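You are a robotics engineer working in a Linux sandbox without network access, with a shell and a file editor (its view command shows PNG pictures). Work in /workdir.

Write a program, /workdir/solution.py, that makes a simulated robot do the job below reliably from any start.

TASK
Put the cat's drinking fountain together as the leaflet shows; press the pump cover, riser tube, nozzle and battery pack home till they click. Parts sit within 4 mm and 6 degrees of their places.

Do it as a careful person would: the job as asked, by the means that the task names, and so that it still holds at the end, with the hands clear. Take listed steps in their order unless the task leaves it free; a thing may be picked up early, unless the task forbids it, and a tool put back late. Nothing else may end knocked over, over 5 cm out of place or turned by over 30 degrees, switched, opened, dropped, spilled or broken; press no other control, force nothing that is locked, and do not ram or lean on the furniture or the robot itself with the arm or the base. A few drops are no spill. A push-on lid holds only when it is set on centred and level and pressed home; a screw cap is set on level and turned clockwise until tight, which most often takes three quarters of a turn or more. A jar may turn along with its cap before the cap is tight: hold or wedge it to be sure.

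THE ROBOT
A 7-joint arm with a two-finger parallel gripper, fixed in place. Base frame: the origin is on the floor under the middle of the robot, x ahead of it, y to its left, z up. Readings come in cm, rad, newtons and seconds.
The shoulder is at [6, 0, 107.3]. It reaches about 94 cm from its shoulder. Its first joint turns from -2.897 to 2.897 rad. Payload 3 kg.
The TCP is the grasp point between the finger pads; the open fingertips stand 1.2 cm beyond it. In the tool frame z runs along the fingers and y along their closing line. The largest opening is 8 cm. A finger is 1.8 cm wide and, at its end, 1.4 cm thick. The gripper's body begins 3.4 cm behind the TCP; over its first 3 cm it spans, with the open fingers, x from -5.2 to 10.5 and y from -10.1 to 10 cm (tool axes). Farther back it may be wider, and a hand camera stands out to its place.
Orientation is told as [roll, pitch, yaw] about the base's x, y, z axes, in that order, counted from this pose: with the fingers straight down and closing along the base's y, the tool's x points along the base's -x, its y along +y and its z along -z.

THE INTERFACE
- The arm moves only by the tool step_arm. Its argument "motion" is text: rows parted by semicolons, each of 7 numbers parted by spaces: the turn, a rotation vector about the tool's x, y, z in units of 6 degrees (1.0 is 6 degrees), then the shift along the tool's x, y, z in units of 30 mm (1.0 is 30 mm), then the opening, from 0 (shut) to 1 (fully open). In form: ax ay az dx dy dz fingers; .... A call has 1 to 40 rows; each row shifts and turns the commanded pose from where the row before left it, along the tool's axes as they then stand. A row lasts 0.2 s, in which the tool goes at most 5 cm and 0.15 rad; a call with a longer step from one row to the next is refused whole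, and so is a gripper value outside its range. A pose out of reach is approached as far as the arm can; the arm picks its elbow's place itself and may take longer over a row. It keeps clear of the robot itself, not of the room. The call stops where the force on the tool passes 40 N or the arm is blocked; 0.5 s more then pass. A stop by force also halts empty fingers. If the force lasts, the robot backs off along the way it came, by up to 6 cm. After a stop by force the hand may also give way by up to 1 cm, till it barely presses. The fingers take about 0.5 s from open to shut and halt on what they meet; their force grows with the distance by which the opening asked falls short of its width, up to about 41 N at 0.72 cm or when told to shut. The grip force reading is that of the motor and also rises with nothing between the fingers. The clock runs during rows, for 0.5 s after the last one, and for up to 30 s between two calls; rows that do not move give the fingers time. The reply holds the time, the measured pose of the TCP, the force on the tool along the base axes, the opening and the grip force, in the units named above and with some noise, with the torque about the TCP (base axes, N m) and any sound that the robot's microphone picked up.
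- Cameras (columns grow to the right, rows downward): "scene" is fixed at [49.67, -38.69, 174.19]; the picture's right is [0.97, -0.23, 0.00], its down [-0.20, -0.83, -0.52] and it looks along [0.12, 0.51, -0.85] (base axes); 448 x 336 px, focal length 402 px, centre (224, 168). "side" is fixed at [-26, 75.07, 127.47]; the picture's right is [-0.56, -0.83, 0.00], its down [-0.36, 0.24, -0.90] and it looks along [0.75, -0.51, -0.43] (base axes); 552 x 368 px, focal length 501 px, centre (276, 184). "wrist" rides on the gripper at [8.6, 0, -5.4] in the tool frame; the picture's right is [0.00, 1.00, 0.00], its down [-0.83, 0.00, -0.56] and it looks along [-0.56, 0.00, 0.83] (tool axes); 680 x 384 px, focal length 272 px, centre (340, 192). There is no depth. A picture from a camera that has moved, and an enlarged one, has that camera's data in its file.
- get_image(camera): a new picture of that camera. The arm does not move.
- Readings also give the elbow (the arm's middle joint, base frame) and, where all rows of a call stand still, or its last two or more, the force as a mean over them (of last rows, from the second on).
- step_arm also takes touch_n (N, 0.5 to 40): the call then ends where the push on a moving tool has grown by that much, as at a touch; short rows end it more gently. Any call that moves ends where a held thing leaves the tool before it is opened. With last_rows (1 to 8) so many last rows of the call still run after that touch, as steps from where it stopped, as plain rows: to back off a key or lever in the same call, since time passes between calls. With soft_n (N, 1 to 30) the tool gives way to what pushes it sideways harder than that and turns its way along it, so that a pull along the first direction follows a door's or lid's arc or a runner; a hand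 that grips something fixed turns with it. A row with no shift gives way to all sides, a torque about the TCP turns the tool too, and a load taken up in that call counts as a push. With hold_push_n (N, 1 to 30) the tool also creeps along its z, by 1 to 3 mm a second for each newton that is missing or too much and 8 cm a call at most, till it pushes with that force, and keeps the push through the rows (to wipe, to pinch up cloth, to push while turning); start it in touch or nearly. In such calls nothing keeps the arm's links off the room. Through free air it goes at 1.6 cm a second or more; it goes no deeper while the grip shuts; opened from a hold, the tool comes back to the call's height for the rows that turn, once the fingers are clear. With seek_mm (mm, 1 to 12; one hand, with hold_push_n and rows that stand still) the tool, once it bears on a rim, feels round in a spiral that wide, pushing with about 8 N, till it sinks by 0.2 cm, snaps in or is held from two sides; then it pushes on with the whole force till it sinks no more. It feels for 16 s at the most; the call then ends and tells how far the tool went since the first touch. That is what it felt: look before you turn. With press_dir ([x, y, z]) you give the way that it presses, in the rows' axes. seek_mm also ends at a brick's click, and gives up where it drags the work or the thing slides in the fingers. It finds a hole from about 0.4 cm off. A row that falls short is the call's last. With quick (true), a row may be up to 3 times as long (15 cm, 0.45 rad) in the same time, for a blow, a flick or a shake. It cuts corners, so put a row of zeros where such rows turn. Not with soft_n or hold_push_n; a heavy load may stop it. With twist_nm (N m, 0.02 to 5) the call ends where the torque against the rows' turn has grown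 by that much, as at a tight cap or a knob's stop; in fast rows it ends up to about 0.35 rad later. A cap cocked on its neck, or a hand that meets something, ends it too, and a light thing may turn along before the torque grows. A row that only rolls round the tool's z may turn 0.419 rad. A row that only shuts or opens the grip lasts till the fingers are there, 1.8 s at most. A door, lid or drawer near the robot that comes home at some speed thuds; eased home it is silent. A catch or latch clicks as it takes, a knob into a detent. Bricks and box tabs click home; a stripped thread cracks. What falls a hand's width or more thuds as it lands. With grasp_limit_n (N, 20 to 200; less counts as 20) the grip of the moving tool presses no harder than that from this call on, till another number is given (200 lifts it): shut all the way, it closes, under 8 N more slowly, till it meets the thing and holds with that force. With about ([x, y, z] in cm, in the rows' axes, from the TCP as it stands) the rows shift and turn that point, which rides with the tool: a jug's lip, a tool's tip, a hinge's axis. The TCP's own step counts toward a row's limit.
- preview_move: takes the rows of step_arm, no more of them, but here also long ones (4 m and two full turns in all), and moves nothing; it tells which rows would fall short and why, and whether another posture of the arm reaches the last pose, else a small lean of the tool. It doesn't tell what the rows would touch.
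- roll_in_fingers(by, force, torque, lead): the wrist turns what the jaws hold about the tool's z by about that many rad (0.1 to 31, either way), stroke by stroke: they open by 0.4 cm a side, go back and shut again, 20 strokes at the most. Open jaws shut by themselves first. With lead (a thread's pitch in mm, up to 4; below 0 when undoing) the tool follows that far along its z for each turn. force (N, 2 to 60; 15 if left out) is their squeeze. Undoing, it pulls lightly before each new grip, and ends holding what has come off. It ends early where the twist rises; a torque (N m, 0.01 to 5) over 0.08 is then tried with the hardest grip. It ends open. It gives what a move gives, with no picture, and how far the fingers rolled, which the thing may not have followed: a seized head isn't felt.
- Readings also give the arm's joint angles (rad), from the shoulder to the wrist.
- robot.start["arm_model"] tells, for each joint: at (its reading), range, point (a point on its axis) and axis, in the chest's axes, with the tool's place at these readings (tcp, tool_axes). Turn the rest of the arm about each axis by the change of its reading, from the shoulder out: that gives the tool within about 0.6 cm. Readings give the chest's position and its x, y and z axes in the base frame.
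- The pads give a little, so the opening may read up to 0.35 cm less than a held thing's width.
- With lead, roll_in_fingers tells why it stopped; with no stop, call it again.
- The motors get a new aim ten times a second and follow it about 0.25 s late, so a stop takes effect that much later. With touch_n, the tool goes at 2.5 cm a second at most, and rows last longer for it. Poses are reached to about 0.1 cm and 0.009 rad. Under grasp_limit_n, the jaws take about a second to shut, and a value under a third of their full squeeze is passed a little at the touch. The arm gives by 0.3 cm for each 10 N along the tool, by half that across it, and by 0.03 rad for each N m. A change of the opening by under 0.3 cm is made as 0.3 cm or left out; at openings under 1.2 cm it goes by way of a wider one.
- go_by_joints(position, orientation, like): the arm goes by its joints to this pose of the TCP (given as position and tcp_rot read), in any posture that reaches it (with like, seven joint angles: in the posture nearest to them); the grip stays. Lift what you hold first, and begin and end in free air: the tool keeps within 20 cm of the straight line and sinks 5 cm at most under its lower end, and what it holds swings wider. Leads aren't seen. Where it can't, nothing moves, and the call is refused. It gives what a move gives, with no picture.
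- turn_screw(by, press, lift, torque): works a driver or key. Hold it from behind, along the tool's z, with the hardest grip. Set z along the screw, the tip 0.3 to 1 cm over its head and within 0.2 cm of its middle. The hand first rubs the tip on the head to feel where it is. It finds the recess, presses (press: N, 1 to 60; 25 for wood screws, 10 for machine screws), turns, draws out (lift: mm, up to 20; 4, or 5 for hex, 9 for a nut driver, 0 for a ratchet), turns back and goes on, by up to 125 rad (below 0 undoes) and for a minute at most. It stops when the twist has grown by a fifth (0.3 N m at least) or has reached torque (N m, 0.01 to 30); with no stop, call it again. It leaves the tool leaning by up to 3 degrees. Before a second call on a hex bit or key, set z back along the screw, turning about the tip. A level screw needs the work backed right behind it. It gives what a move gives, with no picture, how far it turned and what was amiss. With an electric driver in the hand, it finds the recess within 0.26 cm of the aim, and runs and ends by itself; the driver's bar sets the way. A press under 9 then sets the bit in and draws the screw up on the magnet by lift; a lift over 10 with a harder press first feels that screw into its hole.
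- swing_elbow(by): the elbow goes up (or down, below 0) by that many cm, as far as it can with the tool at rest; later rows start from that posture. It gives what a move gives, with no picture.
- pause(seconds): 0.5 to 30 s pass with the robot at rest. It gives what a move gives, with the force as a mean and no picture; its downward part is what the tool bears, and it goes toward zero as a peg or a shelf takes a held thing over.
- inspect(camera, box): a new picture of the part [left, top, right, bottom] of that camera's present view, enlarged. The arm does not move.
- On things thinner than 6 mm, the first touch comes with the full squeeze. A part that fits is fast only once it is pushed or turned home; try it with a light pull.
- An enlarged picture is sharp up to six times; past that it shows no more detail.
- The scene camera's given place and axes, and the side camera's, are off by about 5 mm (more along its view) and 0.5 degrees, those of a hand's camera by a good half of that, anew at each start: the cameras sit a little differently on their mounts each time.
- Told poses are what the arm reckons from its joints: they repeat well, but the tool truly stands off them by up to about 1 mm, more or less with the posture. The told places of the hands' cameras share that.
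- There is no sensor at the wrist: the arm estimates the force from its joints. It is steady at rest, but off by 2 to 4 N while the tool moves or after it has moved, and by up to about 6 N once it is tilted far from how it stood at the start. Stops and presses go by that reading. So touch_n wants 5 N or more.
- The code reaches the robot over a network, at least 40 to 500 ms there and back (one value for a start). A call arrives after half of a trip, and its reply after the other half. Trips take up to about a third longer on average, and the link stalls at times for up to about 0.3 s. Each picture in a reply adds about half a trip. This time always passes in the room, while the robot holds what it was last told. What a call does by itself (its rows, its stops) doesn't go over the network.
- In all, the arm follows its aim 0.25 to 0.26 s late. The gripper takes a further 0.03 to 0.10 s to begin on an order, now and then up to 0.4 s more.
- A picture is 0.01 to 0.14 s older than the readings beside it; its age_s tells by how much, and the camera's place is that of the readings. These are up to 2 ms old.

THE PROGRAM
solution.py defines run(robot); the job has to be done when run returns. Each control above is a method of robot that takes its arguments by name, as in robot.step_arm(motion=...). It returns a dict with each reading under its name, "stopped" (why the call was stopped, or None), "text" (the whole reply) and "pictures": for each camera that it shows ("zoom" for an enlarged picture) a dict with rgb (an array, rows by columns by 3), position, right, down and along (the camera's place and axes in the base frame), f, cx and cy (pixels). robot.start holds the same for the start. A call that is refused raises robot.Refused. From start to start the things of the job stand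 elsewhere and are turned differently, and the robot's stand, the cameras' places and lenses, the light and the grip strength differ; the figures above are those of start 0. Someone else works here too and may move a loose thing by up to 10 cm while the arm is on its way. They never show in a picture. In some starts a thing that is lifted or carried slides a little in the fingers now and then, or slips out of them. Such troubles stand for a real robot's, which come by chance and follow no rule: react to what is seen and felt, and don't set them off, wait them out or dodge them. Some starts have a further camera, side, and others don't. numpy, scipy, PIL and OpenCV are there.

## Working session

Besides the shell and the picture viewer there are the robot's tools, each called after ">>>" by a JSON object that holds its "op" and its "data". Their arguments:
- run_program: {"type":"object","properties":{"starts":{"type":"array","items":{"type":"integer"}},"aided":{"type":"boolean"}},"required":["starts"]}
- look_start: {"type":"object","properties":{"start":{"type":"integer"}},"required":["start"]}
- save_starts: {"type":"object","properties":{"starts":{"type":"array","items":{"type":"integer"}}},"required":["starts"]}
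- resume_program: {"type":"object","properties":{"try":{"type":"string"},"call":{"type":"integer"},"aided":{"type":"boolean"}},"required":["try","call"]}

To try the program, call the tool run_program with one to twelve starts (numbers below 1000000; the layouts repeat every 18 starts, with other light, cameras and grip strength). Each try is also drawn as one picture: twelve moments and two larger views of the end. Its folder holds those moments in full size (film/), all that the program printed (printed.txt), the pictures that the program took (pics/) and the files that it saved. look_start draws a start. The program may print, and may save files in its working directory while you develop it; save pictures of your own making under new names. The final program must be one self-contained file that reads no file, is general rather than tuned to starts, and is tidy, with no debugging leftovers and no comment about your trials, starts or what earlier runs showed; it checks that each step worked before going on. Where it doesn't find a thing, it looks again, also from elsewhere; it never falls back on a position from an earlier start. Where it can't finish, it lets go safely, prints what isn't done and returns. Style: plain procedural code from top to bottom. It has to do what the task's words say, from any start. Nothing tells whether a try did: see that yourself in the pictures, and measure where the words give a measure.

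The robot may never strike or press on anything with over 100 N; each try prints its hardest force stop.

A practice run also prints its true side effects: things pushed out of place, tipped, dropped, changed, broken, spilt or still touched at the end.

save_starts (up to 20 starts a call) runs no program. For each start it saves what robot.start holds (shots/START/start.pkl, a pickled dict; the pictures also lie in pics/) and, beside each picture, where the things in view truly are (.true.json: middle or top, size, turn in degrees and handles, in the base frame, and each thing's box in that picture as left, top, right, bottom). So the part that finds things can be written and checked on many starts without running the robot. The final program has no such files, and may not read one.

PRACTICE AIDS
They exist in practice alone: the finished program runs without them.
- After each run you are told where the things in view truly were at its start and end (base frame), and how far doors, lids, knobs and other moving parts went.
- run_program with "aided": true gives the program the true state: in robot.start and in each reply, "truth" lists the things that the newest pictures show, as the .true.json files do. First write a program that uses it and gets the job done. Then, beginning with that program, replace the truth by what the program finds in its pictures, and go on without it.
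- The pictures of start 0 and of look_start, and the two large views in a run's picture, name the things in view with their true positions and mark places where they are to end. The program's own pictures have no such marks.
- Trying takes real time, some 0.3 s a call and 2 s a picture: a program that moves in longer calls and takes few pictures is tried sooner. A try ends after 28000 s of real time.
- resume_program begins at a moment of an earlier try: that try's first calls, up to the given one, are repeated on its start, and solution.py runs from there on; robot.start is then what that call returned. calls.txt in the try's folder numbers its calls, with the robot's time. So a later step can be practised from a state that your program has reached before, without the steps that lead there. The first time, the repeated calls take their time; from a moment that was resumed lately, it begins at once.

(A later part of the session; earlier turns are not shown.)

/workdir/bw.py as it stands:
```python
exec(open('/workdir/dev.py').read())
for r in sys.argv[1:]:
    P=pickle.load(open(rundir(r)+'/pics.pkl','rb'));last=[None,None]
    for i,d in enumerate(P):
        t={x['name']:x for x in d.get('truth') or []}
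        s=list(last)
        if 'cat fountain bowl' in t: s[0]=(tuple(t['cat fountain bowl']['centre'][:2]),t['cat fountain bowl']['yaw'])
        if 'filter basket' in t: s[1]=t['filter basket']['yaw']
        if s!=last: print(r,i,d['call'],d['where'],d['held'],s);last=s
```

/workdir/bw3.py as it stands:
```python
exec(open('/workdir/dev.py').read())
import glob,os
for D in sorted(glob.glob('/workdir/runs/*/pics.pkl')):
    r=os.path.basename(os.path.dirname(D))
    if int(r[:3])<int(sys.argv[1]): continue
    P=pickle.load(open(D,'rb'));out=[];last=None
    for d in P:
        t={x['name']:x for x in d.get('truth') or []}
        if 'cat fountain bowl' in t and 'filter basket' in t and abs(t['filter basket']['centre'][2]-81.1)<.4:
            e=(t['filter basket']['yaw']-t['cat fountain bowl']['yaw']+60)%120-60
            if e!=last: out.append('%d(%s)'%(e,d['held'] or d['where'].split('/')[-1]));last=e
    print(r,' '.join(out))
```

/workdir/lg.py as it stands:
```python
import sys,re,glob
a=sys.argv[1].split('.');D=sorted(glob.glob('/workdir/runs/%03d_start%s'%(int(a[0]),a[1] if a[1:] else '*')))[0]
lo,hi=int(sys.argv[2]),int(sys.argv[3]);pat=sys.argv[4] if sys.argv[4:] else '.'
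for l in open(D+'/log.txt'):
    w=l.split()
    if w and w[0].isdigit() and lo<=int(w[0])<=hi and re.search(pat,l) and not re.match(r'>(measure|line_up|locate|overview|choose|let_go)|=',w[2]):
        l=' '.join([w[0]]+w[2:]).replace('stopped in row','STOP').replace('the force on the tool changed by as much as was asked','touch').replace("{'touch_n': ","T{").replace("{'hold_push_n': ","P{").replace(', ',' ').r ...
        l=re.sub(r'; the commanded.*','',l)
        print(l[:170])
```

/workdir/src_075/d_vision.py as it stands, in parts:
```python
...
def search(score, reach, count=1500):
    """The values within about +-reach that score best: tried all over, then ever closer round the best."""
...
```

>>> {"op": "run_program", "data": {"starts": [56,57,58,59,60,61,62,51], "aided": true}}

```text
start 56: the program ran to its end; ended at 750 s after 572 calls; force stops 0; side effects: none; picture: runs/082_start56/film.png
truly, at the start (base frame, cm): cat fountain bowl middle [49.9, -24.4, 78.2], turned -90.0 degrees; fountain pump middle [47.3, 7.9, 75.3], turned -15.0 degrees; impeller middle [47.4, -0.9, 75.3], turned 99.0 degrees; foam sleeve middle [35.0, -10.6, 75.7], turned -13.0 degrees; filter basket middle [59.4, -2.1, 75.7], turned 90.0 degrees; carbon filter middle [34.0, -48.7, 74.8], turned 32.0 degrees; carbon filter middle [62.8, -44.9, 74.8], turned 43.0 degrees; carbon filter middle [33.0, -60.4, 74.8], turned -59.0 degrees; steel drinking dish middle [48.9, -51.1, 75.1], turned 179.0 degrees; flower spout middle [32.3, -37.3, 74.8], turned -167.0 degrees; pump cover middle [53.5, 14.7, 75.6], turned -23.0 degrees; riser tube middle [44.0, -7.5, 74.9], turned 125.0 degrees; nozzle middle [32.9, -26.6, 74.8], turned -174.0 degrees;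 battery pack middle [64.1, -61.0, 75.0], turned 157.0 degrees; small drying block middle [37.8, 0.5, 74.8], turned -90.0 degrees
truly, at the end (base frame, cm): cat fountain bowl middle [49.9, -24.4, 78.2], turned -90.0 degrees; fountain pump middle [49.9, -22.6, 76.3], turned -60.0 degrees; impeller middle [49.9, -22.6, 77.1], turned 31.0 degrees; foam sleeve middle [49.9, -22.5, 76.7], turned -28.0 degrees; filter basket middle [49.9, -22.5, 81.1], turned 30.0 degrees; carbon filter middle [47.6, -18.6, 80.5], turned 32.0 degrees; carbon filter middle [54.4, -22.4, 80.5], turned 1.0 degrees; steel drinking dish middle [50.0, -22.5, 82.8], turned -166.0 degrees; flower spout middle [49.9, -22.5, 84.7], turned -136.0 degrees; pump cover middle [49.9, -22.6, 78.4], turned -66.0 degrees; riser tube middle [49.9, -22.6, 82.7], turned 0.0 degrees; nozzle middle [49.9, -22.6, 86.5], turned -174.0 degrees; battery pack middle [49.9, -33.1, 78.1], turned 90.0 degrees; fountain leaflet middle [81.1, -34.0, 87.3], turned -90.0 degrees; small drying block middle [37.8, 0.5, 74.8], turned -90.0 degrees
The fountain is put together.
calls 572 pics 118 cpu 96 t 749.5

start 57: the program ran to its end; ended at 836 s after 510 calls; force stops 0; side effects: none; picture: runs/082_start57/film.png
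truly, at the start (base frame, cm): cat fountain bowl middle [31.6, 54.0, 78.2], turned 2.0 degrees; fountain pump middle [-4.7, 36.8, 75.3], turned 93.0 degrees; impeller middle [12.3, 35.4, 75.3], turned -34.0 degrees; foam sleeve middle [13.7, 46.9, 75.7], turned 86.0 degrees; filter basket middle [-0.9, 61.1, 75.7], turned -178.0 degrees; carbon filter middle [28.8, 69.3, 74.8], turned 75.0 degrees; carbon filter middle [37.7, 36.7, 74.8], turned -70.0 degrees; carbon filter middle [54.9, 39.7, 74.8], turned -51.0 degrees; steel drinking dish middle [62.6, 61.9, 75.1], turned 93.0 degrees; flower spout middle [65.0, 38.5, 74.8], turned -121.0 degrees; pump cover middle [21.3, 37.8, 75.6], turned 46.0 degrees; riser tube middle [-15.4, 43.6, 74.9], turned 44.0 degrees; nozzle middle [45.8, 57.0, 74.8], turned -88.0 degrees; battery pack middle [48.2, 42.6, 75.0], turned 91.0 degrees
truly, at the end (base frame, cm): cat fountain bowl middle [31.6, 54.0, 78.2], turned 2.0 degrees; fountain pump middle [29.8, 54.1, 76.3], turned 67.0 degrees; impeller middle [29.8, 54.0, 77.1], turned -41.0 degrees; foam sleeve middle [29.8, 54.0, 76.7], turned 103.0 degrees; filter basket middle [29.7, 54.1, 81.1], turned 122.0 degrees; carbon filter middle [29.5, 58.6, 80.5], turned 32.0 degrees; carbon filter middle [33.7, 51.9, 80.5], turned -173.0 degrees; carbon filter middle [25.9, 51.7, 80.5], turned 146.0 degrees; steel drinking dish middle [29.7, 54.2, 82.8], turned 107.0 degrees; flower spout middle [29.8, 54.1, 84.7], turned -89.0 degrees; pump cover middle [29.8, 54.1, 78.4], turned 36.0 degrees; riser tube middle [29.8, 54.1, 82.7], turned 62.0 degrees; nozzle middle [29.8, 54.1, 86.5], turned 153.0 degrees; battery pack middle [40.3, 54.3, 78.1], turned -178.0 degrees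; fountain leaflet middle [29.2, 86.5, 87.3], turned 4.0 degrees; small drying block middle [4.5, 42.8, 74.8], turned 0.0 degrees
The fountain is put together.
calls 510 pics 105 cpu 73 t 835.9

start 58: the program ran to its end; ended at 743 s after 557 calls; force stops 2, the hardest at 76 N; side effects: none; picture: runs/082_start58/film.png
truly, at the start (base frame, cm): cat fountain bowl middle [11.3, 58.8, 78.2], turned 7.0 degrees; fountain pump middle [41.1, 52.0, 75.3], turned 2.0 degrees; impeller middle [30.5, 48.8, 75.3], turned -179.0 degrees; foam sleeve middle [21.7, 43.3, 75.7], turned -109.0 degrees; filter basket middle [-13.4, 61.8, 75.7], turned 123.0 degrees; carbon filter middle [36.9, 67.4, 74.8], turned -93.0 degrees; carbon filter middle [40.8, 45.9, 74.8], turned 17.0 degrees; carbon filter middle [65.5, 45.2, 74.8], turned 106.0 degrees; steel drinking dish middle [58.1, 65.8, 75.1], turned 4.0 degrees; flower spout middle [50.3, 40.8, 74.8], turned -78.0 degrees; pump cover middle [-6.6, 38.6, 75.6], turned -18.0 degrees; riser tube middle [7.0, 37.6, 74.9], turned 151.0 degrees; nozzle middle [42.1, 35.5, 74.8], turned -9.0 degrees; battery pack middle [71.2, 59.1, 75.0], turned 87.0 degrees; small drying block middle [4.5, 42.8, 74.8], turned 0.0 degrees
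truly, at the end (base frame, cm): cat fountain bowl middle [11.1, 58.1, 78.2], turned 6.0 degrees; fountain pump middle [9.4, 57.9, 76.3], turned 31.0 degrees; impeller middle [9.5, 57.9, 77.1], turned -123.0 degrees; foam sleeve middle [9.3, 58.0, 76.7], turned -103.0 degrees; filter basket middle [9.4, 57.9, 81.1], turned 140.0 degrees; carbon filter middle [6.6, 54.5, 80.5], turned 80.0 degrees; carbon filter middle [13.9, 57.2, 80.5], turned 122.0 degrees; carbon filter middle [7.9, 62.1, 80.6], turned -83.0 degrees; steel drinking dish middle [9.5, 57.9, 82.8], turned 40.0 degrees; flower spout middle [9.4, 57.9, 84.7], turned -42.0 degrees; pump cover middle [9.4, 57.9, 78.4], turned -37.0 degrees; riser tube middle [9.4, 57.9, 82.7], turned 132.0 degrees; nozzle middle [9.4, 57.9, 86.5], turned 28.0 degrees; battery pack middle [19.7, 59.0, 78.1], turned 5.0 degrees; fountain leaflet middle [25.2, 84.3, 87.3], turned -2.0 degrees; small drying block middle [4.5, 42.8, 74.8], turned 0.0 degrees
The riser: the hand met something on its way down.
The fountain is put together.
calls 557 pics 119 cpu 87 t 743.0

start 59: the program ran to its end; ended at 1266 s after 824 calls; force stops 0; side effects: none; picture: runs/082_start59/film.png
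truly, at the start (base frame, cm): cat fountain bowl middle [21.6, 55.9, 78.2], turned 1.0 degrees; fountain pump middle [17.9, 42.4, 75.3], turned 31.0 degrees; impeller middle [3.2, 39.1, 75.3], turned -96.0 degrees; foam sleeve middle [12.4, 70.3, 75.7], turned -76.0 degrees; filter basket middle [-16.8, 61.2, 75.7], turned 119.0 degrees; carbon filter middle [38.7, 38.1, 74.8], turned 40.0 degrees; carbon filter middle [25.4, 35.7, 74.8], turned 10.0 degrees; carbon filter middle [49.7, 40.2, 74.8], turned -93.0 degrees; steel drinking dish middle [60.8, 56.8, 75.1], turned -65.0 degrees; flower spout middle [-0.2, 59.3, 74.8], turned -125.0 degrees; pump cover middle [8.5, 35.1, 75.6], turned 171.0 degrees; riser tube middle [4.9, 47.2, 74.9], turned -50.0 degrees; nozzle middle [53.4, 34.8, 74.8], turned -154.0 degrees; battery pack middle [64.4, 36.4, 75.0], turned 100.0 degrees
truly, at the end (base frame, cm): cat fountain bowl middle [21.5, 55.9, 78.2], turned 1.0 degrees; fountain pump middle [19.7, 55.9, 76.3], turned -133.0 degrees; impeller middle [19.6, 55.9, 77.1], turned -103.0 degrees; foam sleeve middle [19.6, 55.8, 76.7], turned -60.0 degrees; filter basket middle [19.7, 55.9, 81.1], turned -120.0 degrees; carbon filter middle [19.6, 60.4, 80.5], turned 86.0 degrees; carbon filter middle [15.7, 53.6, 80.5], turned 158.0 degrees; carbon filter middle [23.6, 53.6, 80.6], turned 163.0 degrees; steel drinking dish middle [19.6, 55.8, 82.8], turned -32.0 degrees; flower spout middle [19.8, 55.9, 84.7], turned -170.0 degrees; pump cover middle [19.7, 55.9, 78.4], turned 158.0 degrees; riser tube middle [19.7, 55.9, 82.7], turned -29.0 degrees; nozzle middle [19.7, 55.9, 86.5], turned -119.0 degrees; battery pack middle [30.2, 56.0, 78.1], turned -180.0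 degrees; fountain leaflet middle [19.0, 85.7, 87.3], turned 0.0 degrees; small drying block middle [-5.5, 42.8, 74.8], turned 0.0 degrees
The pump: it slipped out of the fingers.
The riser: it slipped out of the fingers.
The basket: it slipped out of the fingers.
The battery: it slipped out of the fingers.
The fountain is put together.
calls 824 pics 178 cpu 179 t 1266.1

start 60: the program ran to its end; ended at 883 s after 537 calls; force stops 0; side effects: none; picture: runs/082_start60/film.png
truly, at the start (base frame, cm): cat fountain bowl middle [26.0, 50.1, 78.2], turned -175.0 degrees; fountain pump middle [30.6, 33.8, 75.3], turned 39.0 degrees; impeller middle [-1.2, 55.0, 75.3], turned -53.0 degrees; foam sleeve middle [-0.6, 45.6, 75.7], turned 16.0 degrees; filter basket middle [-6.9, 73.5, 75.7], turned -168.0 degrees; carbon filter middle [45.3, 56.3, 74.8], turned -16.0 degrees; carbon filter middle [49.7, 32.2, 74.8], turned 164.0 degrees; carbon filter middle [41.9, 47.6, 74.8], turned -25.0 degrees; steel drinking dish middle [69.9, 51.7, 75.1], turned -103.0 degrees; flower spout middle [60.6, 33.5, 74.8], turned -132.0 degrees; pump cover middle [-15.4, 43.0, 75.6], turned 74.0 degrees; riser tube middle [8.8, 60.6, 74.9], turned -119.0 degrees; nozzle middle [54.2, 61.4, 74.8], turned -123.0 degrees; battery pack middle [39.9, 35.2, 75.0], turned 104.0 degrees
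truly, at the end (base frame, cm): cat fountain bowl middle [25.2, 50.4, 78.2], turned -173.0 degrees; fountain pump middle [27.0, 50.7, 76.3], turned 45.0 degrees; impeller middle [27.1, 50.6, 77.1], turned -83.0 degrees; foam sleeve middle [27.0, 50.7, 76.7], turned -36.0 degrees; filter basket middle [27.0, 50.7, 81.1], turned -173.0 degrees; carbon filter middle [30.6, 53.3, 80.5], turned 153.0 degrees; carbon filter middle [27.6, 46.3, 80.5], turned -63.0 degrees; steel drinking dish middle [27.0, 50.8, 82.8], turned -38.0 degrees; flower spout middle [27.0, 50.7, 84.7], turned -98.0 degrees; pump cover middle [27.0, 50.7, 78.4], turned 21.0 degrees; riser tube middle [27.0, 50.7, 82.7], turned 127.0 degrees; nozzle middle [27.0, 50.7, 86.5], turned -103.0 degrees; battery pack middle [16.7, 49.4, 78.1], turned 7.0 degrees; small drying block middle [4.5, 37.8, 74.8], turned 0.0 degrees; fountain leaflet middle [30.1, 80.2, 87.3], turned 3.0 degrees
The fountain is put together.
calls 537 pics 114 cpu 92 t 883.3

start 61: the program ran to its end; ended at 844 s after 585 calls; force stops 1, the hardest at 40 N; side effects: none; picture: runs/082_start61/film.png
truly, at the start (base frame, cm): cat fountain bowl middle [55.2, 36.5, 78.2], turned 177.0 degrees; fountain pump middle [35.7, 52.1, 75.3], turned -17.0 degrees; impeller middle [38.1, 46.3, 75.3], turned 147.0 degrees; foam sleeve middle [32.3, 64.7, 75.7], turned -22.0 degrees; filter basket middle [60.9, 58.0, 75.7], turned 174.0 degrees; carbon filter middle [39.4, 13.4, 74.8], turned 3.0 degrees; carbon filter middle [39.4, 22.8, 74.8], turned -109.0 degrees; carbon filter middle [46.8, 13.3, 74.8], turned -22.0 degrees; steel drinking dish middle [68.9, -1.7, 75.1], turned -129.0 degrees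; flower spout middle [56.1, 20.6, 74.8], turned 69.0 degrees; pump cover middle [37.2, 32.0, 75.6], turned -166.0 degrees; riser tube middle [44.0, 53.0, 74.9], turned 67.0 degrees; nozzle middle [71.4, 25.9, 74.8], turned -59.0 degrees; battery pack middle [52.0, -6.9, 75.0], turned 94.0 degrees; small drying block middle [42.8, 60.5, 74.8], turned -90.0 degrees
truly, at the end (base frame, cm): cat fountain bowl middle [55.2, 36.5, 78.2], turned 177.0 degrees; fountain pump middle [56.9, 36.5, 76.3], turned -31.0 degrees; impeller middle [56.9, 36.4, 77.1], turned 137.0 degrees; foam sleeve middle [57.0, 36.4, 76.7], turned -70.0 degrees; filter basket middle [56.8, 36.6, 81.1], turned 177.0 degrees; carbon filter middle [60.7, 38.7, 80.7], turned 15.0 degrees; carbon filter middle [56.5, 32.1, 80.6], turned -52.0 degrees; carbon filter middle [53.0, 38.9, 80.6], turned 76.0 degrees; steel drinking dish middle [56.8, 36.6, 82.8], turned -88.0 degrees; flower spout middle [56.8, 36.6, 84.7], turned 48.0 degrees; pump cover middle [56.9, 36.5, 78.5], turned -169.0 degrees; riser tube middle [56.8, 36.6, 82.7], turned 66.0 degrees; nozzle middle [56.8, 36.6, 86.5], turned -33.0 degrees; battery pack middle [46.6, 37.0, 78.1], turned -3.0 degrees; small drying block middle [42.8, 60.5, 74.8], turned -90.0 degrees; fountain leaflet middle [87.1, 43.1, 87.3], turned -87.0 degrees
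The filter: the fingers missed it.
The fountain is put together.
calls 585 pics 125 cpu 97 t 844.4

start 62: the program ran to its end; ended at 708 s after 515 calls; force stops 0; side effects: none; picture: runs/082_start62/film.png
truly, at the start (base frame, cm): cat fountain bowl middle [72.6, 22.7, 78.2], turned 179.0 degrees; fountain pump middle [61.7, 39.2, 75.3], turned 68.0 degrees; impeller middle [55.0, 33.9, 75.3], turned -166.0 degrees; foam sleeve middle [44.7, 57.7, 75.7], turned -77.0 degrees; filter basket middle [61.1, 63.9, 75.7], turned -74.0 degrees; carbon filter middle [77.7, 4.3, 74.8], turned -19.0 degrees; carbon filter middle [66.2, 8.5, 74.8], turned 121.0 degrees; carbon filter middle [59.9, -7.2, 74.8], turned 77.0 degrees; steel drinking dish middle [84.2, -12.5, 75.1], turned -97.0 degrees; flower spout middle [53.5, 11.4, 74.8], turned 0.0 degrees; pump cover middle [57.0, 23.2, 75.6], turned 151.0 degrees; riser tube middle [77.8, 36.6, 74.9], turned -175.0 degrees; nozzle middle [61.4, -18.6, 74.8], turned -39.0 degrees; battery pack middle [54.1, 2.3, 75.0], turned -71.0 degrees; small drying block middle [52.8, 50.5, 74.8], turned -90.0 degrees
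truly, at the end (base frame, cm): cat fountain bowl middle [72.6, 22.7, 78.2], turned 179.0 degrees; fountain pump middle [74.4, 22.8, 76.3], turned 53.0 degrees; impeller middle [74.3, 22.8, 77.1], turned -179.0 degrees; foam sleeve middle [74.4, 22.7, 76.7], turned -121.0 degrees; filter basket middle [74.3, 22.7, 81.1], turned -60.0 degrees; carbon filter middle [74.4, 18.2, 80.5], turned 1.0 degrees; carbon filter middle [70.5, 24.9, 80.5], turned -119.0 degrees; steel drinking dish middle [74.4, 22.6, 82.8], turned -52.0 degrees; flower spout middle [74.4, 22.8, 84.7], turned -30.0 degrees; pump cover middle [74.4, 22.8, 78.4], turned 137.0 degrees; riser tube middle [74.4, 22.8, 82.7], turned -30.0 degrees; nozzle middle [74.4, 22.8, 86.5], turned -9.0 degrees; battery pack middle [64.0, 22.8, 78.2], turned -1.0 degrees; fountain leaflet middle [96.6, 31.4, 87.3], turned -86.0 degrees; small drying block middle [52.8, 50.5, 74.8], turned -90.0 degrees
The fountain is put together.
calls 515 pics 105 cpu 70 t 708.2

start 51: the program ran to its end; ended at 846 s after 639 calls; force stops 0; side effects: none; picture: runs/082_start51/film.png
truly, at the start (base frame, cm): cat fountain bowl middle [42.2, 51.1, 78.2], turned -38.0 degrees; fountain pump middle [13.5, 47.5, 75.3], turned 5.0 degrees; impeller middle [46.9, 68.7, 75.3], turned -152.0 degrees; foam sleeve middle [7.9, 62.2, 75.7], turned -19.0 degrees; filter basket middle [25.5, 81.0, 75.7], turned -24.0 degrees; carbon filter middle [55.0, 22.1, 74.8], turned -50.0 degrees; carbon filter middle [42.5, 27.6, 74.8], turned -164.0 degrees; carbon filter middle [72.7, 17.2, 74.8], turned -75.0 degrees; steel drinking dish middle [81.4, 32.2, 75.1], turned 12.0 degrees; flower spout middle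 [53.4, 62.7, 74.8], turned -33.0 degrees; pump cover middle [31.1, 62.7, 75.6], turned 72.0 degrees; riser tube middle [26.0, 48.9, 74.9], turned -54.0 degrees; nozzle middle [30.4, 36.2, 74.8], turned 86.0 degrees; battery pack middle [59.1, 37.5, 75.0], turned -132.0 degrees
truly, at the end (base frame, cm): cat fountain bowl middle [42.2, 51.1, 78.2], turned -38.0 degrees; fountain pump middle [40.9, 52.2, 76.3], turned -12.0 degrees; impeller middle [40.9, 52.2, 77.1], turned -122.0 degrees; foam sleeve middle [40.8, 52.2, 76.7], turned -61.0 degrees; filter basket middle [41.0, 52.2, 81.1], turned -39.0 degrees; carbon filter middle [43.9, 55.7, 80.6], turned -27.0 degrees; carbon filter middle [42.6, 48.1, 80.6], turned -82.0 degrees; carbon filter middle [36.5, 53.0, 80.6], turned 92.0 degrees; steel drinking dish middle [41.0, 52.2, 82.8], turned -113.0 degrees; flower spout middle [41.0, 52.3, 84.7], turned -177.0 degrees; pump cover middle [40.9, 52.2, 78.5], turned -4.0 degrees; riser tube middle [40.9, 52.2, 82.7], turned -152.0 degrees; nozzle middle [40.9, 52.2, 86.5], turned 74.0 degrees; battery pack middle [49.1, 45.8, 78.1], turned 142.0 degrees; fountain leaflet middle [63.3, 73.4, 87.3], turned -45.0 degrees; small drying block middle [15.7, 58.9, 74.8], turned -45.0 degrees
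The dish: it slipped out of the fingers.
The fountain is put together.
calls 639 pics 135 cpu 104 t 846.2
```

```bash
cd /workdir && python3 bw3.py 82; python3 bw.py 82.58 82.60; grep -n "passed its limit" runs/082_start58/log.txt runs/082_start61/log.txt | cut -c1-230; n=$(grep -m1 "! the hand met" runs/082_start58/log.txt | awk '{print $1}'); python3 lg.py 82.58 $((n-8)) $((n+2)) | sed -e 's/ Q .*//' | grep -v ">pose_in" | cut -c1-190 | head -30
```

```text
082_start51 0(check_seated) -1(filter)
082_start56 0(check_seated)
082_start57 0(check_seated) -1(check_seated) 0(check_seated)
082_start58 0(check_seated) 14(check_seated)
082_start59 0(check_seated) -1(check_seated)
082_start60 0(check_seated)
082_start61 0(check_seated) 1(check_seated) 0(check_seated)
082_start62 1(check_seated)
82.58 0 3 find_bowl/overview None [((11.3, 58.8), 7.0), 123.0]
82.58 65 293 advance/insert/line_up/measure_hold basket [((11.3, 58.8), 7.0), 127.0]
82.58 94 425 advance/check_seated None [((11.1, 58.1), 6.0), 140.0]
82.60 0 3 find_bowl/overview None [((26.0, 50.1), -175.0), -168.0]
82.60 63 284 advance/insert/line_up/measure_hold basket [((26.0, 50.1), -175.0), -175.0]
82.60 88 407 advance/check_seated None [((25.2, 50.4), -173.0), -173.0]
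runs/082_start58/log.txt:240: 160  184.5   step 6 {'touch_n': 7} [5.46, 35.42, 75.38] [-0.011, -0.138, 0.825] F [-2.1, -0.6, 1.2] w 3.08 0.0  stopped in row 6: the force on the tool passed its limit at 76 N (the readings are from 
runs/082_start58/log.txt:616: 421  544.5    step 1  [9.66, 58.41, 83.95] [-0.002, -0.452, 1.429] F [-1.3, -0.8, -1.0] w 4.21 0.1  stopped in row 1: the force on the tool passed its limit at 40 N (the readings are from after the st
runs/082_start61/log.txt:284: 194  248.4    step 1 {'grasp_limit_n': 20} [40.64, -13.34, 79.36] [0.002, 0.002, -0.159] F [0.4, -0.5, -1.6] w 2.38 0.1  stopped in row 1: the force on the tool passed its limit at 40 N (the readings 
153 step 6 [7.18 38.77 93.97] [0.004 0.445 1.541] F [1.3 0.5 0.8] w 7.99 0.0
155 fit#38 riser q0.75 d [ 0.05 -0.18 0 ] [ 0 0 -2.5] ERR [0.12 -0.07 0.07] tilt 94.0/94
155 fit#38 riser q0.50 d [-0.23 -0.07 0 ] [ 0 0 -1.7] ERR [0.05 -0.15 0.07] tilt 94.0/94
155 >advance riser
156 grip True ([5.59 35.9 75.5 -0.1 -0.11 0.0 -0.77] (np.float64(3.0999999999999996) 1.4))
156 >pick riser
157 step 8 [5.49 35.9 80.47] [-0.002 -0.152 0.815] F [-1.3 -0.2 1.1] w 3.08 0.0
158 fit#39 riser q0.85 d [-0.05 -0.02 0 ] [ 0 0 0.1] ERR [0.08 -0.1 0.07] tilt 94.0/94
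158 fit#39 riser q0.36 d [0.04 0 0 ] [0 0 0.5] ERR [0.14 -0.05 0.07] tilt 94.0/94
159 step 1 [5.47 35.86 78.4] [-0.004 -0.15 0.818] F [-2.0 -0.9 2.5] w 3.08 0.1
160 step 6 T{7} [5.46 35.42 75.38] [-0.011 -0.138 0.825] F [-2.1 -0.6 1.2] w 3.08 0.0 STOP 6: the force on the tool passed its limit at 76 N (the readings are from after 
161 step 1 T{7} [5.49 35.46 75.4] [-0.01 -0.135 0.825] F [-2.9 -0.2 0.1] w 3.08 0.0 STOP 1: touch
161 ! the hand met something on its way down
161 ! the hand met something on its way down
161 >get_clear
162 step 1 [5.51 35.47 75.39] [-0.012 -0.135 0.825] F [-1.4 1.0 0.8] w 4.07 0.0
163 step 4 [5.48 35.37 80.37] [-0.01 -0.135 0.825] F [-0.9 0.0 -0.8] w 4.07 0.0
163 >check_bowl
```

```bash
cd /workdir && sed -n 236,241p runs/082_start58/log.txt | cut -c1-420; python3 lg.py 82.58 414 426 | sed -e 's/ Q .*//' | cut -c1-200; python3 lg.py 82.60 398 408 | sed -e 's/ Q .*//' | cut -c1-200; python3 lg.py 82.61 190 198 | sed -e 's/ Q .*//' | cut -c1-200; python3 lg.py 82.58 180 215 | sed -e 's/ Q .*//' | grep -v ">pose_in" | awk '!/step [0-9]+ \[.* w (7\.9|8\.0)/' | cut -c1-170 | head -24
```

```text
 158  181.3    fit#39 riser q0.85 d [-0.05 -0.02  0.  ] [ 0.  -0.   0.1] ERR [0.08, -0.1, 0.07] tilt 94.0/94
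 158  181.3    fit#39 riser q0.36 d [0.04 0.   0.  ] [-0.   0.   0.5] ERR [0.14, -0.05, 0.07] tilt 94.0/94
 158  181.3   = True
 159  182.5   step 1  [5.47, 35.86, 78.4] [-0.004, -0.15, 0.818] F [-2.0, -0.9, 2.5] w 3.08 0.1    Q 1.0 0.3 0.4 2.7 -1.4 0.2 1.9
 160  184.5   step 6 {'touch_n': 7} [5.46, 35.42, 75.38] [-0.011, -0.138, 0.825] F [-2.1, -0.6, 1.2] w 3.08 0.0  stopped in row 6: the force on the tool passed its limit at 76 N (the readings are from after the stop); the commanded pose is now the measured one  Q 0.9 0.4 0.5 2.7 -1.6 0.3 2.1
 161  185.4   step 1 {'touch_n': 7} [5.49, 35.46, 75.4] [-0.01, -0.135, 0.825] F [-2.9, -0.2, 0.1] w 3.08 0.0  stopped in row 1: the force on the tool changed by as much as was asked; the commanded pose now lies on the row's line, as far along as the tool got  Q 0.9 0.4 0.5 2.7 -1.6 0.3 2.1
415 step 3 [58.0 65.54 90.6] [0.002 -0.452 0.789] F [0.1 -0.6 -2.4] w 2.91 32.6
416 step 13 [9.76 58.37 90.66] [-0.002 -0.454 1.431] F [-1.2 -0.5 -3.0] w 2.91 32.9
417 step 2 T{8} [9.68 58.42 90.11] [-0.002 -0.452 1.431] F [-1.5 0.9 -1.3] w 2.91 33.0
418 fit#93 dish q0.72 d [-0.04 -0.01 0.01] [ 0.1 -0.1 0 ] ERR [0.07 -0.08 0.01] tilt 0.2/0
419 step 1 [9.67 58.33 89.44] [-0.002 -0.454 1.431] F [-1.8 1.1 -1.6] w 2.91 32.2
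419 >bring_home dish
420 step 28 T{6} [9.69 58.45 83.88] [0.0 -0.454 1.429] F [-1.3 -0.1 1.5] w 2.91 32.5
421 step 1 [9.66 58.41 83.95] [-0.002 -0.452 1.429] F [-1.3 -0.8 -1.0] w 4.21 0.1 STOP 1: the force on the tool passed its limit at 40 N (the readings are from after the 
422 step 3 [9.68 58.37 86.38] [0.0 -0.452 1.431] F [0.5 -0.7 -2.2] w 4.26 0.0
423 step 2 [9.7 58.4 90.41] [0.0 -0.452 1.431] F [-0.2 0.7 -1.8] w 4.26 0.0
423 >check_seated dish
424 step 1 [9.7 58.4 90.39] [0.0 -0.452 1.431] F [-0.3 0.7 -1.8] w 7.97 0.0
425 fit#94 dish q0.51 d [-0.33 -0.44 -0.11] [-1. -1.2 0 ] ERR [-0.08 0.33 -0.07] tilt 1.5/0
425 fit#94 dish q0.72 d [ 0.19 -0.37 0 ] [0 0 0.] ERR [0.13 -0.06 0.05] tilt 0.0/0
425 >confirm flower
398 step 1 [27.66 49.78 89.45] [0.001 -0.454 1.653] F [1.7 1.6 -2.1] w 2.94 26.2
398 >bring_home dish
399 step 28 T{6} [27.71 49.65 85.14] [0.001 -0.454 1.653] F [1.0 0.2 -0.6] w 2.94 26.5 STOP 25: touch
400 step 6 T{6} [27.64 49.59 85.16] [0.0 -0.455 1.653] F [0.6 0.4 0.0] w 2.94 26.4 STOP 3: touch
401 step 10 P{10 'seek_mm': 3} [27.51 49.84 83.33] [-0.002 -0.438 1.633] F [2.0 0.5 -2.2] w 2.9 27.1 STOP 10: it sank and bears again or is held from two sides
402 step 1 [27.52 49.85 83.34] [-0.002 -0.438 1.633] F [1.9 0.6 -0.8] w 4.19 0.1
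403 step 3 [27.34 50.59 86.64] [-0.011 -0.452 1.642] F [1.7 0.5 -1.5] w 4.16 0.0
404 step 2 [27.55 49.87 85.81] [-0.005 -0.44 1.632] F [0.5 1.0 -1.2] w 4.16 0.0
405 step 2 [27.57 49.86 89.82] [-0.005 -0.44 1.632] F [1.9 0.4 -2.0] w 4.16 0.0
405 >check_seated dish
406 step 1 [27.57 49.89 89.82] [-0.005 -0.44 1.632] F [2.2 0.7 -1.8] w 7.95 0.0
407 fit#88 dish q0.45 d [-0.31 0.25 -0.02] [1. 1. 0.] ERR [0.23 -0.55 0.04] tilt 1.5/0
407 fit#88 dish q0.58 d [-0.18 0.42 0 ] [0 0 0.] ERR [0.04 -0.1 0.06] tilt 0.0/0
407 >confirm flower
190 step 1 [40.59 -13.25 79.28] [0.0 0.002 -0.267] F [2.2 -1.7 -1.3] w 1.94 0.1
191 step 1 {'grasp_limit_n': 20} [40.6 -13.24 79.27] [0.0 0.002 -0.265] F [1.5 -0.6 -2.2] w 1.39 21.0
192 step 1 [40.6 -13.24 79.27] [0.0 0.002 -0.265] F [1.5 -0.5 -2.2] w 1.97 0.1
193 step 1 [40.58 -13.27 79.27] [0.0 0.004 -0.159] F [-0.1 0.4 -1.3] w 1.97 0.1
194 step 1 {'grasp_limit_n': 20} [40.64 -13.34 79.36] [0.002 0.002 -0.159] F [0.4 -0.5 -1.6] w 2.38 0.1 STOP 1: the force on the tool passed its limit at 40 N (the readin
195 step 1 [40.62 -13.31 79.35] [0.002 0.004 -0.159] F [0.2 -0.7 -2.2] w 2.01 0.1
196 step 1 [40.56 -13.23 79.38] [-0.003 -0.001 -0.058] F [1.6 -1.2 -1.4] w 2.01 0.0
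197 step 1 {'grasp_limit_n': 20} [40.56 -13.23 79.38] [-0.004 -0.002 -0.059] F [1.6 -1.1 -1.4] w 1.39 21.3
198 step 1 [40.56 -13.23 79.39] [-0.004 -0.002 -0.059] F [1.7 -1.1 -1.4] w 2.01 0.0
186 fit#46 riser q0.71 d [2.63 2.78 3.94] [103.7 45. -96.8] ERR [0.14 -0.04 -0.01] tilt 94.1/94
186 >advance riser
187 grip True ([5.61 35.93 75.52 -0.1 -0.11 0.0 -0.77] (np.float64(3.0999999999999996) 1.4))
187 >pick riser
188 step 19 [5.52 35.92 80.48] [0.003 -0.152 0.815] F [-0.1 -0.9 2.0] w 3.15 0.1
189 fit#47 riser q0.85 d [-0.07 -0.07 0 ] [ 0 0 0.1] ERR [0.08 -0.12 0.08] tilt 94.1/94
189 fit#47 riser q0.37 d [ 0.23 0.16 0 ] [ 0 0 0.8] ERR [0.34 0.15 0.08] tilt 94.1/94
190 step 1 [5.47 35.82 78.57] [0.003 -0.152 0.815] F [-0.6 1.1 2.1] w 3.15 0.0
191 step 7 T{7} [5.51 35.88 75.54] [0.0 -0.148 0.817] F [0.4 -0.1 1.9] w 3.15 0.1
192 step 1 {'grasp_limit_n': 20} [5.52 35.88 75.53] [-0.002 -0.148 0.819] F [0.4 -0.1 1.9] w 1.3 19.2
193 step 1 {'grasp_limit_n': 200} [5.52 35.88 75.53] [-0.002 -0.148 0.819] F [0.4 -0.1 1.9] w 1.27 33.1
194 step 3 [5.5 35.84 77.93] [0.0 -0.148 0.816] F [-0.1 0.0 -0.4] w 1.27 33.4
195 step 2 [5.47 35.82 81.97] [-0.002 -0.148 0.816] F [-1.9 -0.7 0.2] w 1.27 33.2
196 fit#48 riser q0.87 d [-0.08 0.01 0 ] [ 0 -0.2 -0.2] ERR [0.07 -0.05 0.06] tilt 94.2/94
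196 >put_down
198 step 1 [5.47 35.88 85.58] [-0.002 -0.148 0.816] F [-0.2 0.5 -0.4] w 1.27 33.0
199 step 13 [23.34 43.39 85.64] [-0.073 1.499 0.599] F [4.4 -0.8 1.7] w 1.27 32.9
200 step 6 T{8} [23.28 43.36 83.0] [-0.077 1.499 0.595] F [3.4 -0.2 3.8] w 1.27 33.0
201 fit#49 riser q0.80 d [ 0 0 -0.] [ 0 0 -0.] ERR [0.11 -0.07 -0.02] tilt 0.3/0
202 step 5 T{6} [23.33 43.35 81.04] [-0.075 1.5 0.597] F [5.3 -1.0 2.9] w 1.27 33.0
203 step 9 T{6} [23.31 43.38 79.99] [-0.077 1.499 0.595] F [4.7 -0.4 3.1] w 1.27 32.9 STOP 9: touch
204 step 2 T{6} [23.35 43.35 79.99] [-0.023 1.499 0.651] F [3.9 0.0 1.9] w 1.27 32.7 STOP 2: touch
205 step 1 [23.35 43.35 79.99] [-0.023 1.499 0.651] F [4.0 0.0 2.0] w 2.58 0.0
206 step 3 [23.35 43.33 82.44] [-0.028 1.499 0.644] F [5.3 -1.0 -0.1] w 2.58 0.0
```

```bash
cd /workdir && python3 - <<'E'
import glob,re
for f in sorted(glob.glob('/workdir/runs/0[5-9]*/log.txt')):
    L=open(f).read().split('\n');ctx=None
    for i,l in enumerate(L):
        m=re.search(r'>(\w+) ?(\w*)$',l)
        if m and m.group(1) in('pick','bring_home','let_go','put_down','find_flats','insert','work_down'): ctx=m.group(0)
        m=re.search(r'passed its limit at (\d+)',l)
        if m and int(f.split('/')[-2][:3])>=57: print(f.split('/')[-2],ctx,m.group(1),re.sub(r' stopped.*','',l)[:120])
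E
```

```text
057_start2 >bring_home dish 40  361  434.5    step 28 {'touch_n': 6} [49.94, -22.54, 83.63] [0.002, -0.007, -0.527] F [-1.9, -2.5, -0.1] w 2.91 25.9 
058_start6 None 40  137  450.3 step 1  [-4.4, 50.31, 78.63] [0.0, -0.004, 1.539] F [0.8, -2.6, -0.5] w 4.42 0.1 
058_start6 None 40  138  451.8 step 1  [-4.41, 50.23, 78.5] [0.0, -0.002, 1.539] F [0.8, -0.6, 0.3] w 4.42 0.0 
058_start6 None 40  139  452.7 step 1  [-4.42, 50.23, 78.61] [0.0, -0.004, 1.539] F [-0.3, 0.5, -0.7] w 4.42 0.1 
062_start6 None 67  322  633.2 step 3  [-4.7, 50.0, 78.42] [0.0, 0.0, 1.548] F [-0.2, -0.7, 2.7] w 4.98 0.1 
063_start10 >put_down 40  213  346.4  step 7 {'touch_n': 6} [40.48, -9.91, 75.87] [-0.002, -0.005, -0.276] F [-0.2, 1.2, 3.1] w 1.26 32.4 
063_start14 >find_flats 40  191  229.0    step 1  [-15.36, 37.32, 80.5] [0.002, 0.002, 2.505] F [-1.3, 0.5, 1.4] w 2.33 0.7 
063_start15 >find_flats 40  247  307.7    step 1  [60.31, 9.55, 80.57] [-0.002, -0.005, 0.278] F [-0.7, 0.2, 0.7] w 1.32 27.8 
063_start16 >find_flats 40  221  268.8    step 1  [38.57, 58.56, 80.6] [0.002, 0.0, 1.15] F [-1.1, -0.4, 0.5] w 1.34 26.8 
065_start16 None 40    9  271.6 step 1 {'grasp_limit_n': 200} [38.59, 58.57, 80.61] [0.002, -0.002, 1.047] F [-1.2, 0.0, 1.5] w 1.31 27.4 
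065_start16 None 40  516  748.2 step 1 {'grasp_limit_n': 200} [41.09, 57.09, 80.62] [0.0, 0.002, 1.021] F [0.1, -1.0, 2.1] w 1.31 26.8 
066_start16 None 40   27  290.8 step 1 {'grasp_limit_n': 200} [38.67, 58.52, 79.41] [0.002, -0.002, 1.075] F [-1.8, -0.8, 0.9] w 2.22 2.7 
066_start16 None 40   96  353.4 step 1 {'grasp_limit_n': 200} [38.35, 58.51, 79.81] [0.002, 0.0, 1.028] F [-0.9, -0.9, 2.6] w 1.34 26.8 
066_start16 None 40  162  414.6 step 1 {'grasp_limit_n': 200} [38.24, 58.38, 79.67] [0.0, -0.002, 1.121] F [-0.9, 0.1, 0.7] w 1.34 27.0 
066_start16 None 40  276  520.1 step 1 {'grasp_limit_n': 200} [37.93, 58.52, 79.61] [0.002, -0.003, 1.08] F [-0.6, -1.1, 1.4] w 1.34 27.3 
066_start16 None 40  312  554.7 step 1 {'grasp_limit_n': 200} [38.1, 58.49, 79.56] [0.0, -0.002, 1.035] F [-0.9, -0.5, 1.2] w 1.34 27.5 
066_start16 None 40  408  642.5 step 1 {'grasp_limit_n': 200} [37.86, 58.39, 79.43] [0.004, -0.003, 1.081] F [-2.0, -1.3, 0.7] w 1.81 3.9 
066_start16 None 40  453  683.9 step 1 {'grasp_limit_n': 200} [38.03, 58.72, 80.05] [0.002, -0.012, 1.063] F [0.3, -0.7, 6.5] w 1.34 27.1 
066_start16 None 40  777  985.5 step 1 {'grasp_limit_n': 200} [38.11, 58.89, 79.11] [0.004, -0.005, 1.092] F [-2.5, -2.2, 9.4] w 1.34 27.0 
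066_start16 None 40  810 1016.0 step 1 {'grasp_limit_n': 200} [38.08, 59.0, 79.85] [0.003, -0.002, 1.093] F [-1.3, 0.5, 1.2] w 1.34 26.6 
066_start16 None 40  885 1085.6 step 1 {'grasp_limit_n': 200} [38.18, 58.96, 80.12] [0.004, -0.007, 1.103] F [-0.9, -1.2, -0.4] w 1.34 27.3 
066_start16 None 40  906 1105.2 step 1 {'grasp_limit_n': 200} [38.11, 58.94, 80.12] [0.004, -0.007, 1.121] F [-1.6, 0.0, 0.9] w 1.34 27.2 
066_start16 None 40  957 1152.7 step 1 {'grasp_limit_n': 200} [38.55, 59.45, 80.33] [0.0, -0.007, 1.059] F [-2.2, -0.6, 0.4] w 1.34 27.1 
066_start16 None 40  984 1177.5 step 1 {'grasp_limit_n': 200} [38.57, 59.68, 80.63] [0.002, -0.014, 1.07] F [-0.5, -2.4, 2.7] w 1.34 27.2 
066_start16 None 40 1023 1212.9 step 1 {'grasp_limit_n': 200} [38.69, 59.73, 79.83] [-0.004, -0.003, 1.14] F [-0.5, -0.4, -1.7] w 2.06 5.0 
067_start16 None 40  829 1020.1 step 1 {'grasp_limit_n': 200} [38.49, 58.82, 79.23] [0.003, -0.002, 0.555] F [-1.4, -1.0, 0.9] w 1.34 26.9 
067_start16 None 40 1039 1217.0 step 1 {'grasp_limit_n': 200} [38.28, 59.27, 79.31] [0.002, -0.006, 1.014] F [0.2, -1.0, 3.2] w 1.34 26.2 
070_start10 >pick riser 40  169  244.0   step 7 {'touch_n': 7} [35.79, -10.72, 75.42] [-0.004, -0.248, -1.589] F [-0.9, 0.1, 1.4] w 3.13 0.2 
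072_start21 >find_flats 40  213  299.8    step 1 {'grasp_limit_n': 20} [-6.6, 41.2, 79.4] [0.0, 0.005, 2.18] F [-1.0, -1.0, 1.2] w 1.34 17.6 
072_start21 >let_go 40  387  558.1    step 1  [29.46, 54.11, 83.93] [0.003, -0.459, 0.815] F [0.3, -0.8, 0.7] w 3.88 0.1 
072_start21 >bring_home battery 40  803 1380.4    step 10 {'hold_push_n': 10, 'seek_mm': 3} [40.35, 54.43, 83.32] [0.016, -0.037, -3.094] F [-1.6, -0.6, 1.
074_start33 >pick riser 40  250  353.5   step 1 {'grasp_limit_n': 20} [6.48, 63.77, 79.35] [-0.002, 0.0, 1.564] F [-2.2, 1.9, 0.4] w 1.34 17.6 
074_start35 >pick riser 40  189  276.4   step 1 {'grasp_limit_n': 20} [2.76, 57.93, 79.29] [0.0, 0.004, 1.569] F [-1.4, -0.1, -0.5] w 1.34 14.7 
078_start46 >find_flats 40  203  272.4    step 1 {'grasp_limit_n': 20} [45.29, 17.58, 79.26] [0.002, 0.0, 0.63] F [-0.3, -0.5, 0.6] w 1.36 13.7 
082_start58 >pick riser 76  160  184.5   step 6 {'touch_n': 7} [5.46, 35.42, 75.38] [-0.011, -0.138, 0.825] F [-2.1, -0.6, 1.2] w 3.08 0.0 
082_start58 >let_go 40  421  544.5    step 1  [9.66, 58.41, 83.95] [-0.002, -0.452, 1.429] F [-1.3, -0.8, -1.0] w 4.21 0.1 
082_start61 >find_flats 40  194  248.4    step 1 {'grasp_limit_n': 20} [40.64, -13.34, 79.36] [0.002, 0.002, -0.159] F [0.4, -0.5, -1.6] w 2.38 0.1
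```

```bash
cd /workdir && awk '$1>=398 && $1<=406' runs/082_start60/log.txt | grep step | sed -e 's/stopped.* Q/ Q/' | cut -c1-200; awk '$1>=187 && $1<=195' runs/082_start58/log.txt | grep step | sed -e 's/stopped.* Q/ Q/' | cut -c1-200; grep -n "^ *40[2-4]\b" runs/082_start60/calls.txt | cut -c1-400; python3 - <<'E'
import glob,re,numpy as np
rows=[]
for f in sorted(glob.glob('/workdir/runs/0[7-9]*/log.txt')):
    if int(f.split('/')[-2][:3])<72: continue
    L=open(f).read().split('\n')
    for i,l in enumerate(L):
        if l.endswith('>let_go'):
            S=[x for x in L[i:i+4] if ' step ' in x][:2]
            if len(S)<2: continue
            p=[np.array(eval(re.search(r'\[[-\d.]+, [-\d.]+, [-\d.]+\]',s).group(0))) for s in S];q=[np.array(s.split('Q')[-1].split(),float) for s in S]
            rows.append((np.linalg.norm((p[1]-p[0])[:2]),(p[1]-p[0])[2],f.split('/')[-2],S[1][:4],q[0],q[1]))
d=np.array([r[0] for r in rows]);print(len(d),np.percentile(d,[50,90,99]))
for r in sorted(rows,key=lambda r:-r[0])[:14]: print('%.2f %.2f'%r[:2],*r[2:])
E
```

```text
 398  627.7    step 1  [27.66, 49.78, 89.45] [0.001, -0.454, 1.653] F [1.7, 1.6, -2.1] w 2.94 26.2    Q 0.8 0.2 0.5 2.4 0.8 0.1 -1.3
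 399  633.8    step 28 {'touch_n': 6} [27.71, 49.65, 85.14] [0.001, -0.454, 1.653] F [1.0, 0.2, -0.6] w 2.94 26.5   Q 0.7 0.4 0.5 2.4 0.9 0.0 -1.4
 400  635.3    step 6 {'touch_n': 6} [27.64, 49.59, 85.16] [0.0, -0.455, 1.653] F [0.6, 0.4, 0.0] w 2.94 26.4   Q 0.7 0.4 0.6 2.4 0.9 0.0 -1.4
 401  643.2    step 10 {'hold_push_n': 10, 'seek_mm': 3} [27.51, 49.84, 83.33] [-0.002, -0.438, 1.633] F [2.0, 0.5, -2.2] w 2.9 27.1   Q 0.7 0.4 0.5 2.4 0.9 -0.0 -1.4
 402  644.5    step 1  [27.52, 49.85, 83.34] [-0.002, -0.438, 1.633] F [1.9, 0.6, -0.8] w 4.19 0.1    Q 0.7 0.4 0.5 2.4 0.9 -0.0 -1.4
 403  646.4    step 3  [27.34, 50.59, 86.64] [-0.011, -0.452, 1.642] F [1.7, 0.5, -1.5] w 4.16 0.0    Q 0.8 0.3 0.5 2.4 0.9 0.0 -1.3
 404  647.8    step 2  [27.55, 49.87, 85.81] [-0.005, -0.44, 1.632] F [0.5, 1.0, -1.2] w 4.16 0.0    Q 0.8 0.3 0.5 2.4 0.9 0.0 -1.3
 405  649.1    step 2  [27.57, 49.86, 89.82] [-0.005, -0.44, 1.632] F [1.9, 0.4, -2.0] w 4.16 0.0    Q 0.8 0.2 0.4 2.4 0.8 0.1 -1.2
 406  650.3   step 1  [27.57, 49.89, 89.82] [-0.005, -0.44, 1.632] F [2.2, 0.7, -1.8] w 7.95 0.0    Q 0.8 0.2 0.4 2.4 0.8 0.1 -1.2
 188  235.4   step 19  [5.52, 35.92, 80.48] [0.003, -0.152, 0.815] F [-0.1, -0.9, 2.0] w 3.15 0.1    Q 1.2 0.2 0.2 2.8 -1.1 0.1 1.7
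 190  236.7   step 1  [5.47, 35.82, 78.57] [0.003, -0.152, 0.815] F [-0.6, 1.1, 2.1] w 3.15 0.0    Q 1.3 0.2 0.1 2.7 -1.3 0.1 1.9
 191  239.1   step 7 {'touch_n': 7} [5.51, 35.88, 75.54] [0.0, -0.148, 0.817] F [0.4, -0.1, 1.9] w 3.15 0.1    Q 1.7 0.4 -0.3 2.6 -1.5 -0.0 2.1
 192  240.7   step 1 {'grasp_limit_n': 20} [5.52, 35.88, 75.53] [-0.002, -0.148, 0.819] F [0.4, -0.1, 1.9] w 1.3 19.2    Q 1.7 0.4 -0.3 2.6 -1.5 -0.0 2.1
 193  241.5   step 1 {'grasp_limit_n': 200} [5.52, 35.88, 75.53] [-0.002, -0.148, 0.819] F [0.4, -0.1, 1.9] w 1.27 33.1    Q 1.7 0.4 -0.3 2.6 -1.5 -0.0 2.1
 194  242.7  step 3  [5.5, 35.84, 77.93] [0.0, -0.148, 0.816] F [-0.1, 0.0, -0.4] w 1.27 33.4    Q 1.6 0.3 -0.2 2.7 -1.2 0.0 1.8
 195  243.7  step 2  [5.47, 35.82, 81.97] [-0.002, -0.148, 0.816] F [-1.9, -0.7, 0.2] w 1.27 33.2    Q 1.4 0.1 0.0 2.9 -0.8 0.1 1.4
402:402 644.5 s step_arm
403:403 646.4 s step_arm
404:404 647.8 s step_arm
892 [0.04472136 0.09894431 0.16157627]
0.76 3.30 082_start60  403 [ 0.7  0.4  0.5  2.4  0.9 -0.  -1.4] [ 0.8  0.3  0.5  2.4  0.9  0.  -1.3]
0.32 2.28 074_start32  839 [ 1.4  0.8 -0.   1.6  0.   0.8 -3.3] [ 1.4  0.7 -0.   1.6  0.   0.8 -3.3]
0.23 2.24 078_start41  619 [ 0.8  0.6  0.4  2.  -0.4  0.6 -1.7] [ 0.7  0.6  0.4  2.  -0.4  0.7 -1.8]
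0.21 2.08 082_start59  333 [ 1.5  0.9 -0.5  2.   0.4 -0.1  0.4] [ 1.6  0.8 -0.5  2.   0.4 -0.1  0.4]
0.20 2.42 073_start23  552 [ 1.   0.6  0.1  2.  -0.1  0.6 -2. ] [ 1.   0.5  0.1  2.  -0.1  0.6 -2. ]
0.19 2.34 075_start33  718 [ 0.7  0.6  0.1  1.9 -0.1  0.6 -1.6] [ 0.7  0.6  0.1  1.9 -0.1  0.6 -1.6]
0.18 2.42 073_start21  594 [ 1.4  0.7 -0.4  1.8  0.4  0.7 -2.4] [ 1.4  0.7 -0.4  1.8  0.4  0.8 -2.4]
0.17 2.27 082_start61  512 [ 1.   0.5 -0.4  1.9  0.3  0.7 -0.2] [ 1.1  0.5 -0.5  1.9  0.3  0.8 -0.2]
0.16 2.36 078_start45  545 [-0.7  0.6  0.1  1.9 -0.1  0.6 -2.1] [-0.7  0.6  0.1  1.9 -0.1  0.7 -2.1]
0.16 2.26 082_start61  268 [ 0.5  0.4  0.2  2.2  0.   0.1 -0.2] [ 0.4  0.3  0.2  2.3  0.1  0.1 -0.2]
0.16 2.21 075_start37  572 [ 1.1  0.5  0.1  2.2 -0.1  0.5 -0.2] [ 1.1  0.4  0.2  2.2 -0.1  0.5 -0.2]
0.16 2.43 072_start17  113 [ 1.2  0.3  0.   2.5 -0.   0.4  0.1] [ 1.2  0.3  0.   2.5 -0.   0.4  0.1]
0.16 2.33 072_start8  488 [ 0.5  0.6 -0.2  1.9  0.2  0.6  0.3] [ 0.5  0.6 -0.2  1.9  0.2  0.6  0.3]
0.15 2.48 081_start52  414 [ 1.6  0.3 -0.2  2.5  0.7  0.  -0.6] [ 1.8  0.2 -0.4  2.6  0.6  0.1 -0.5]
```

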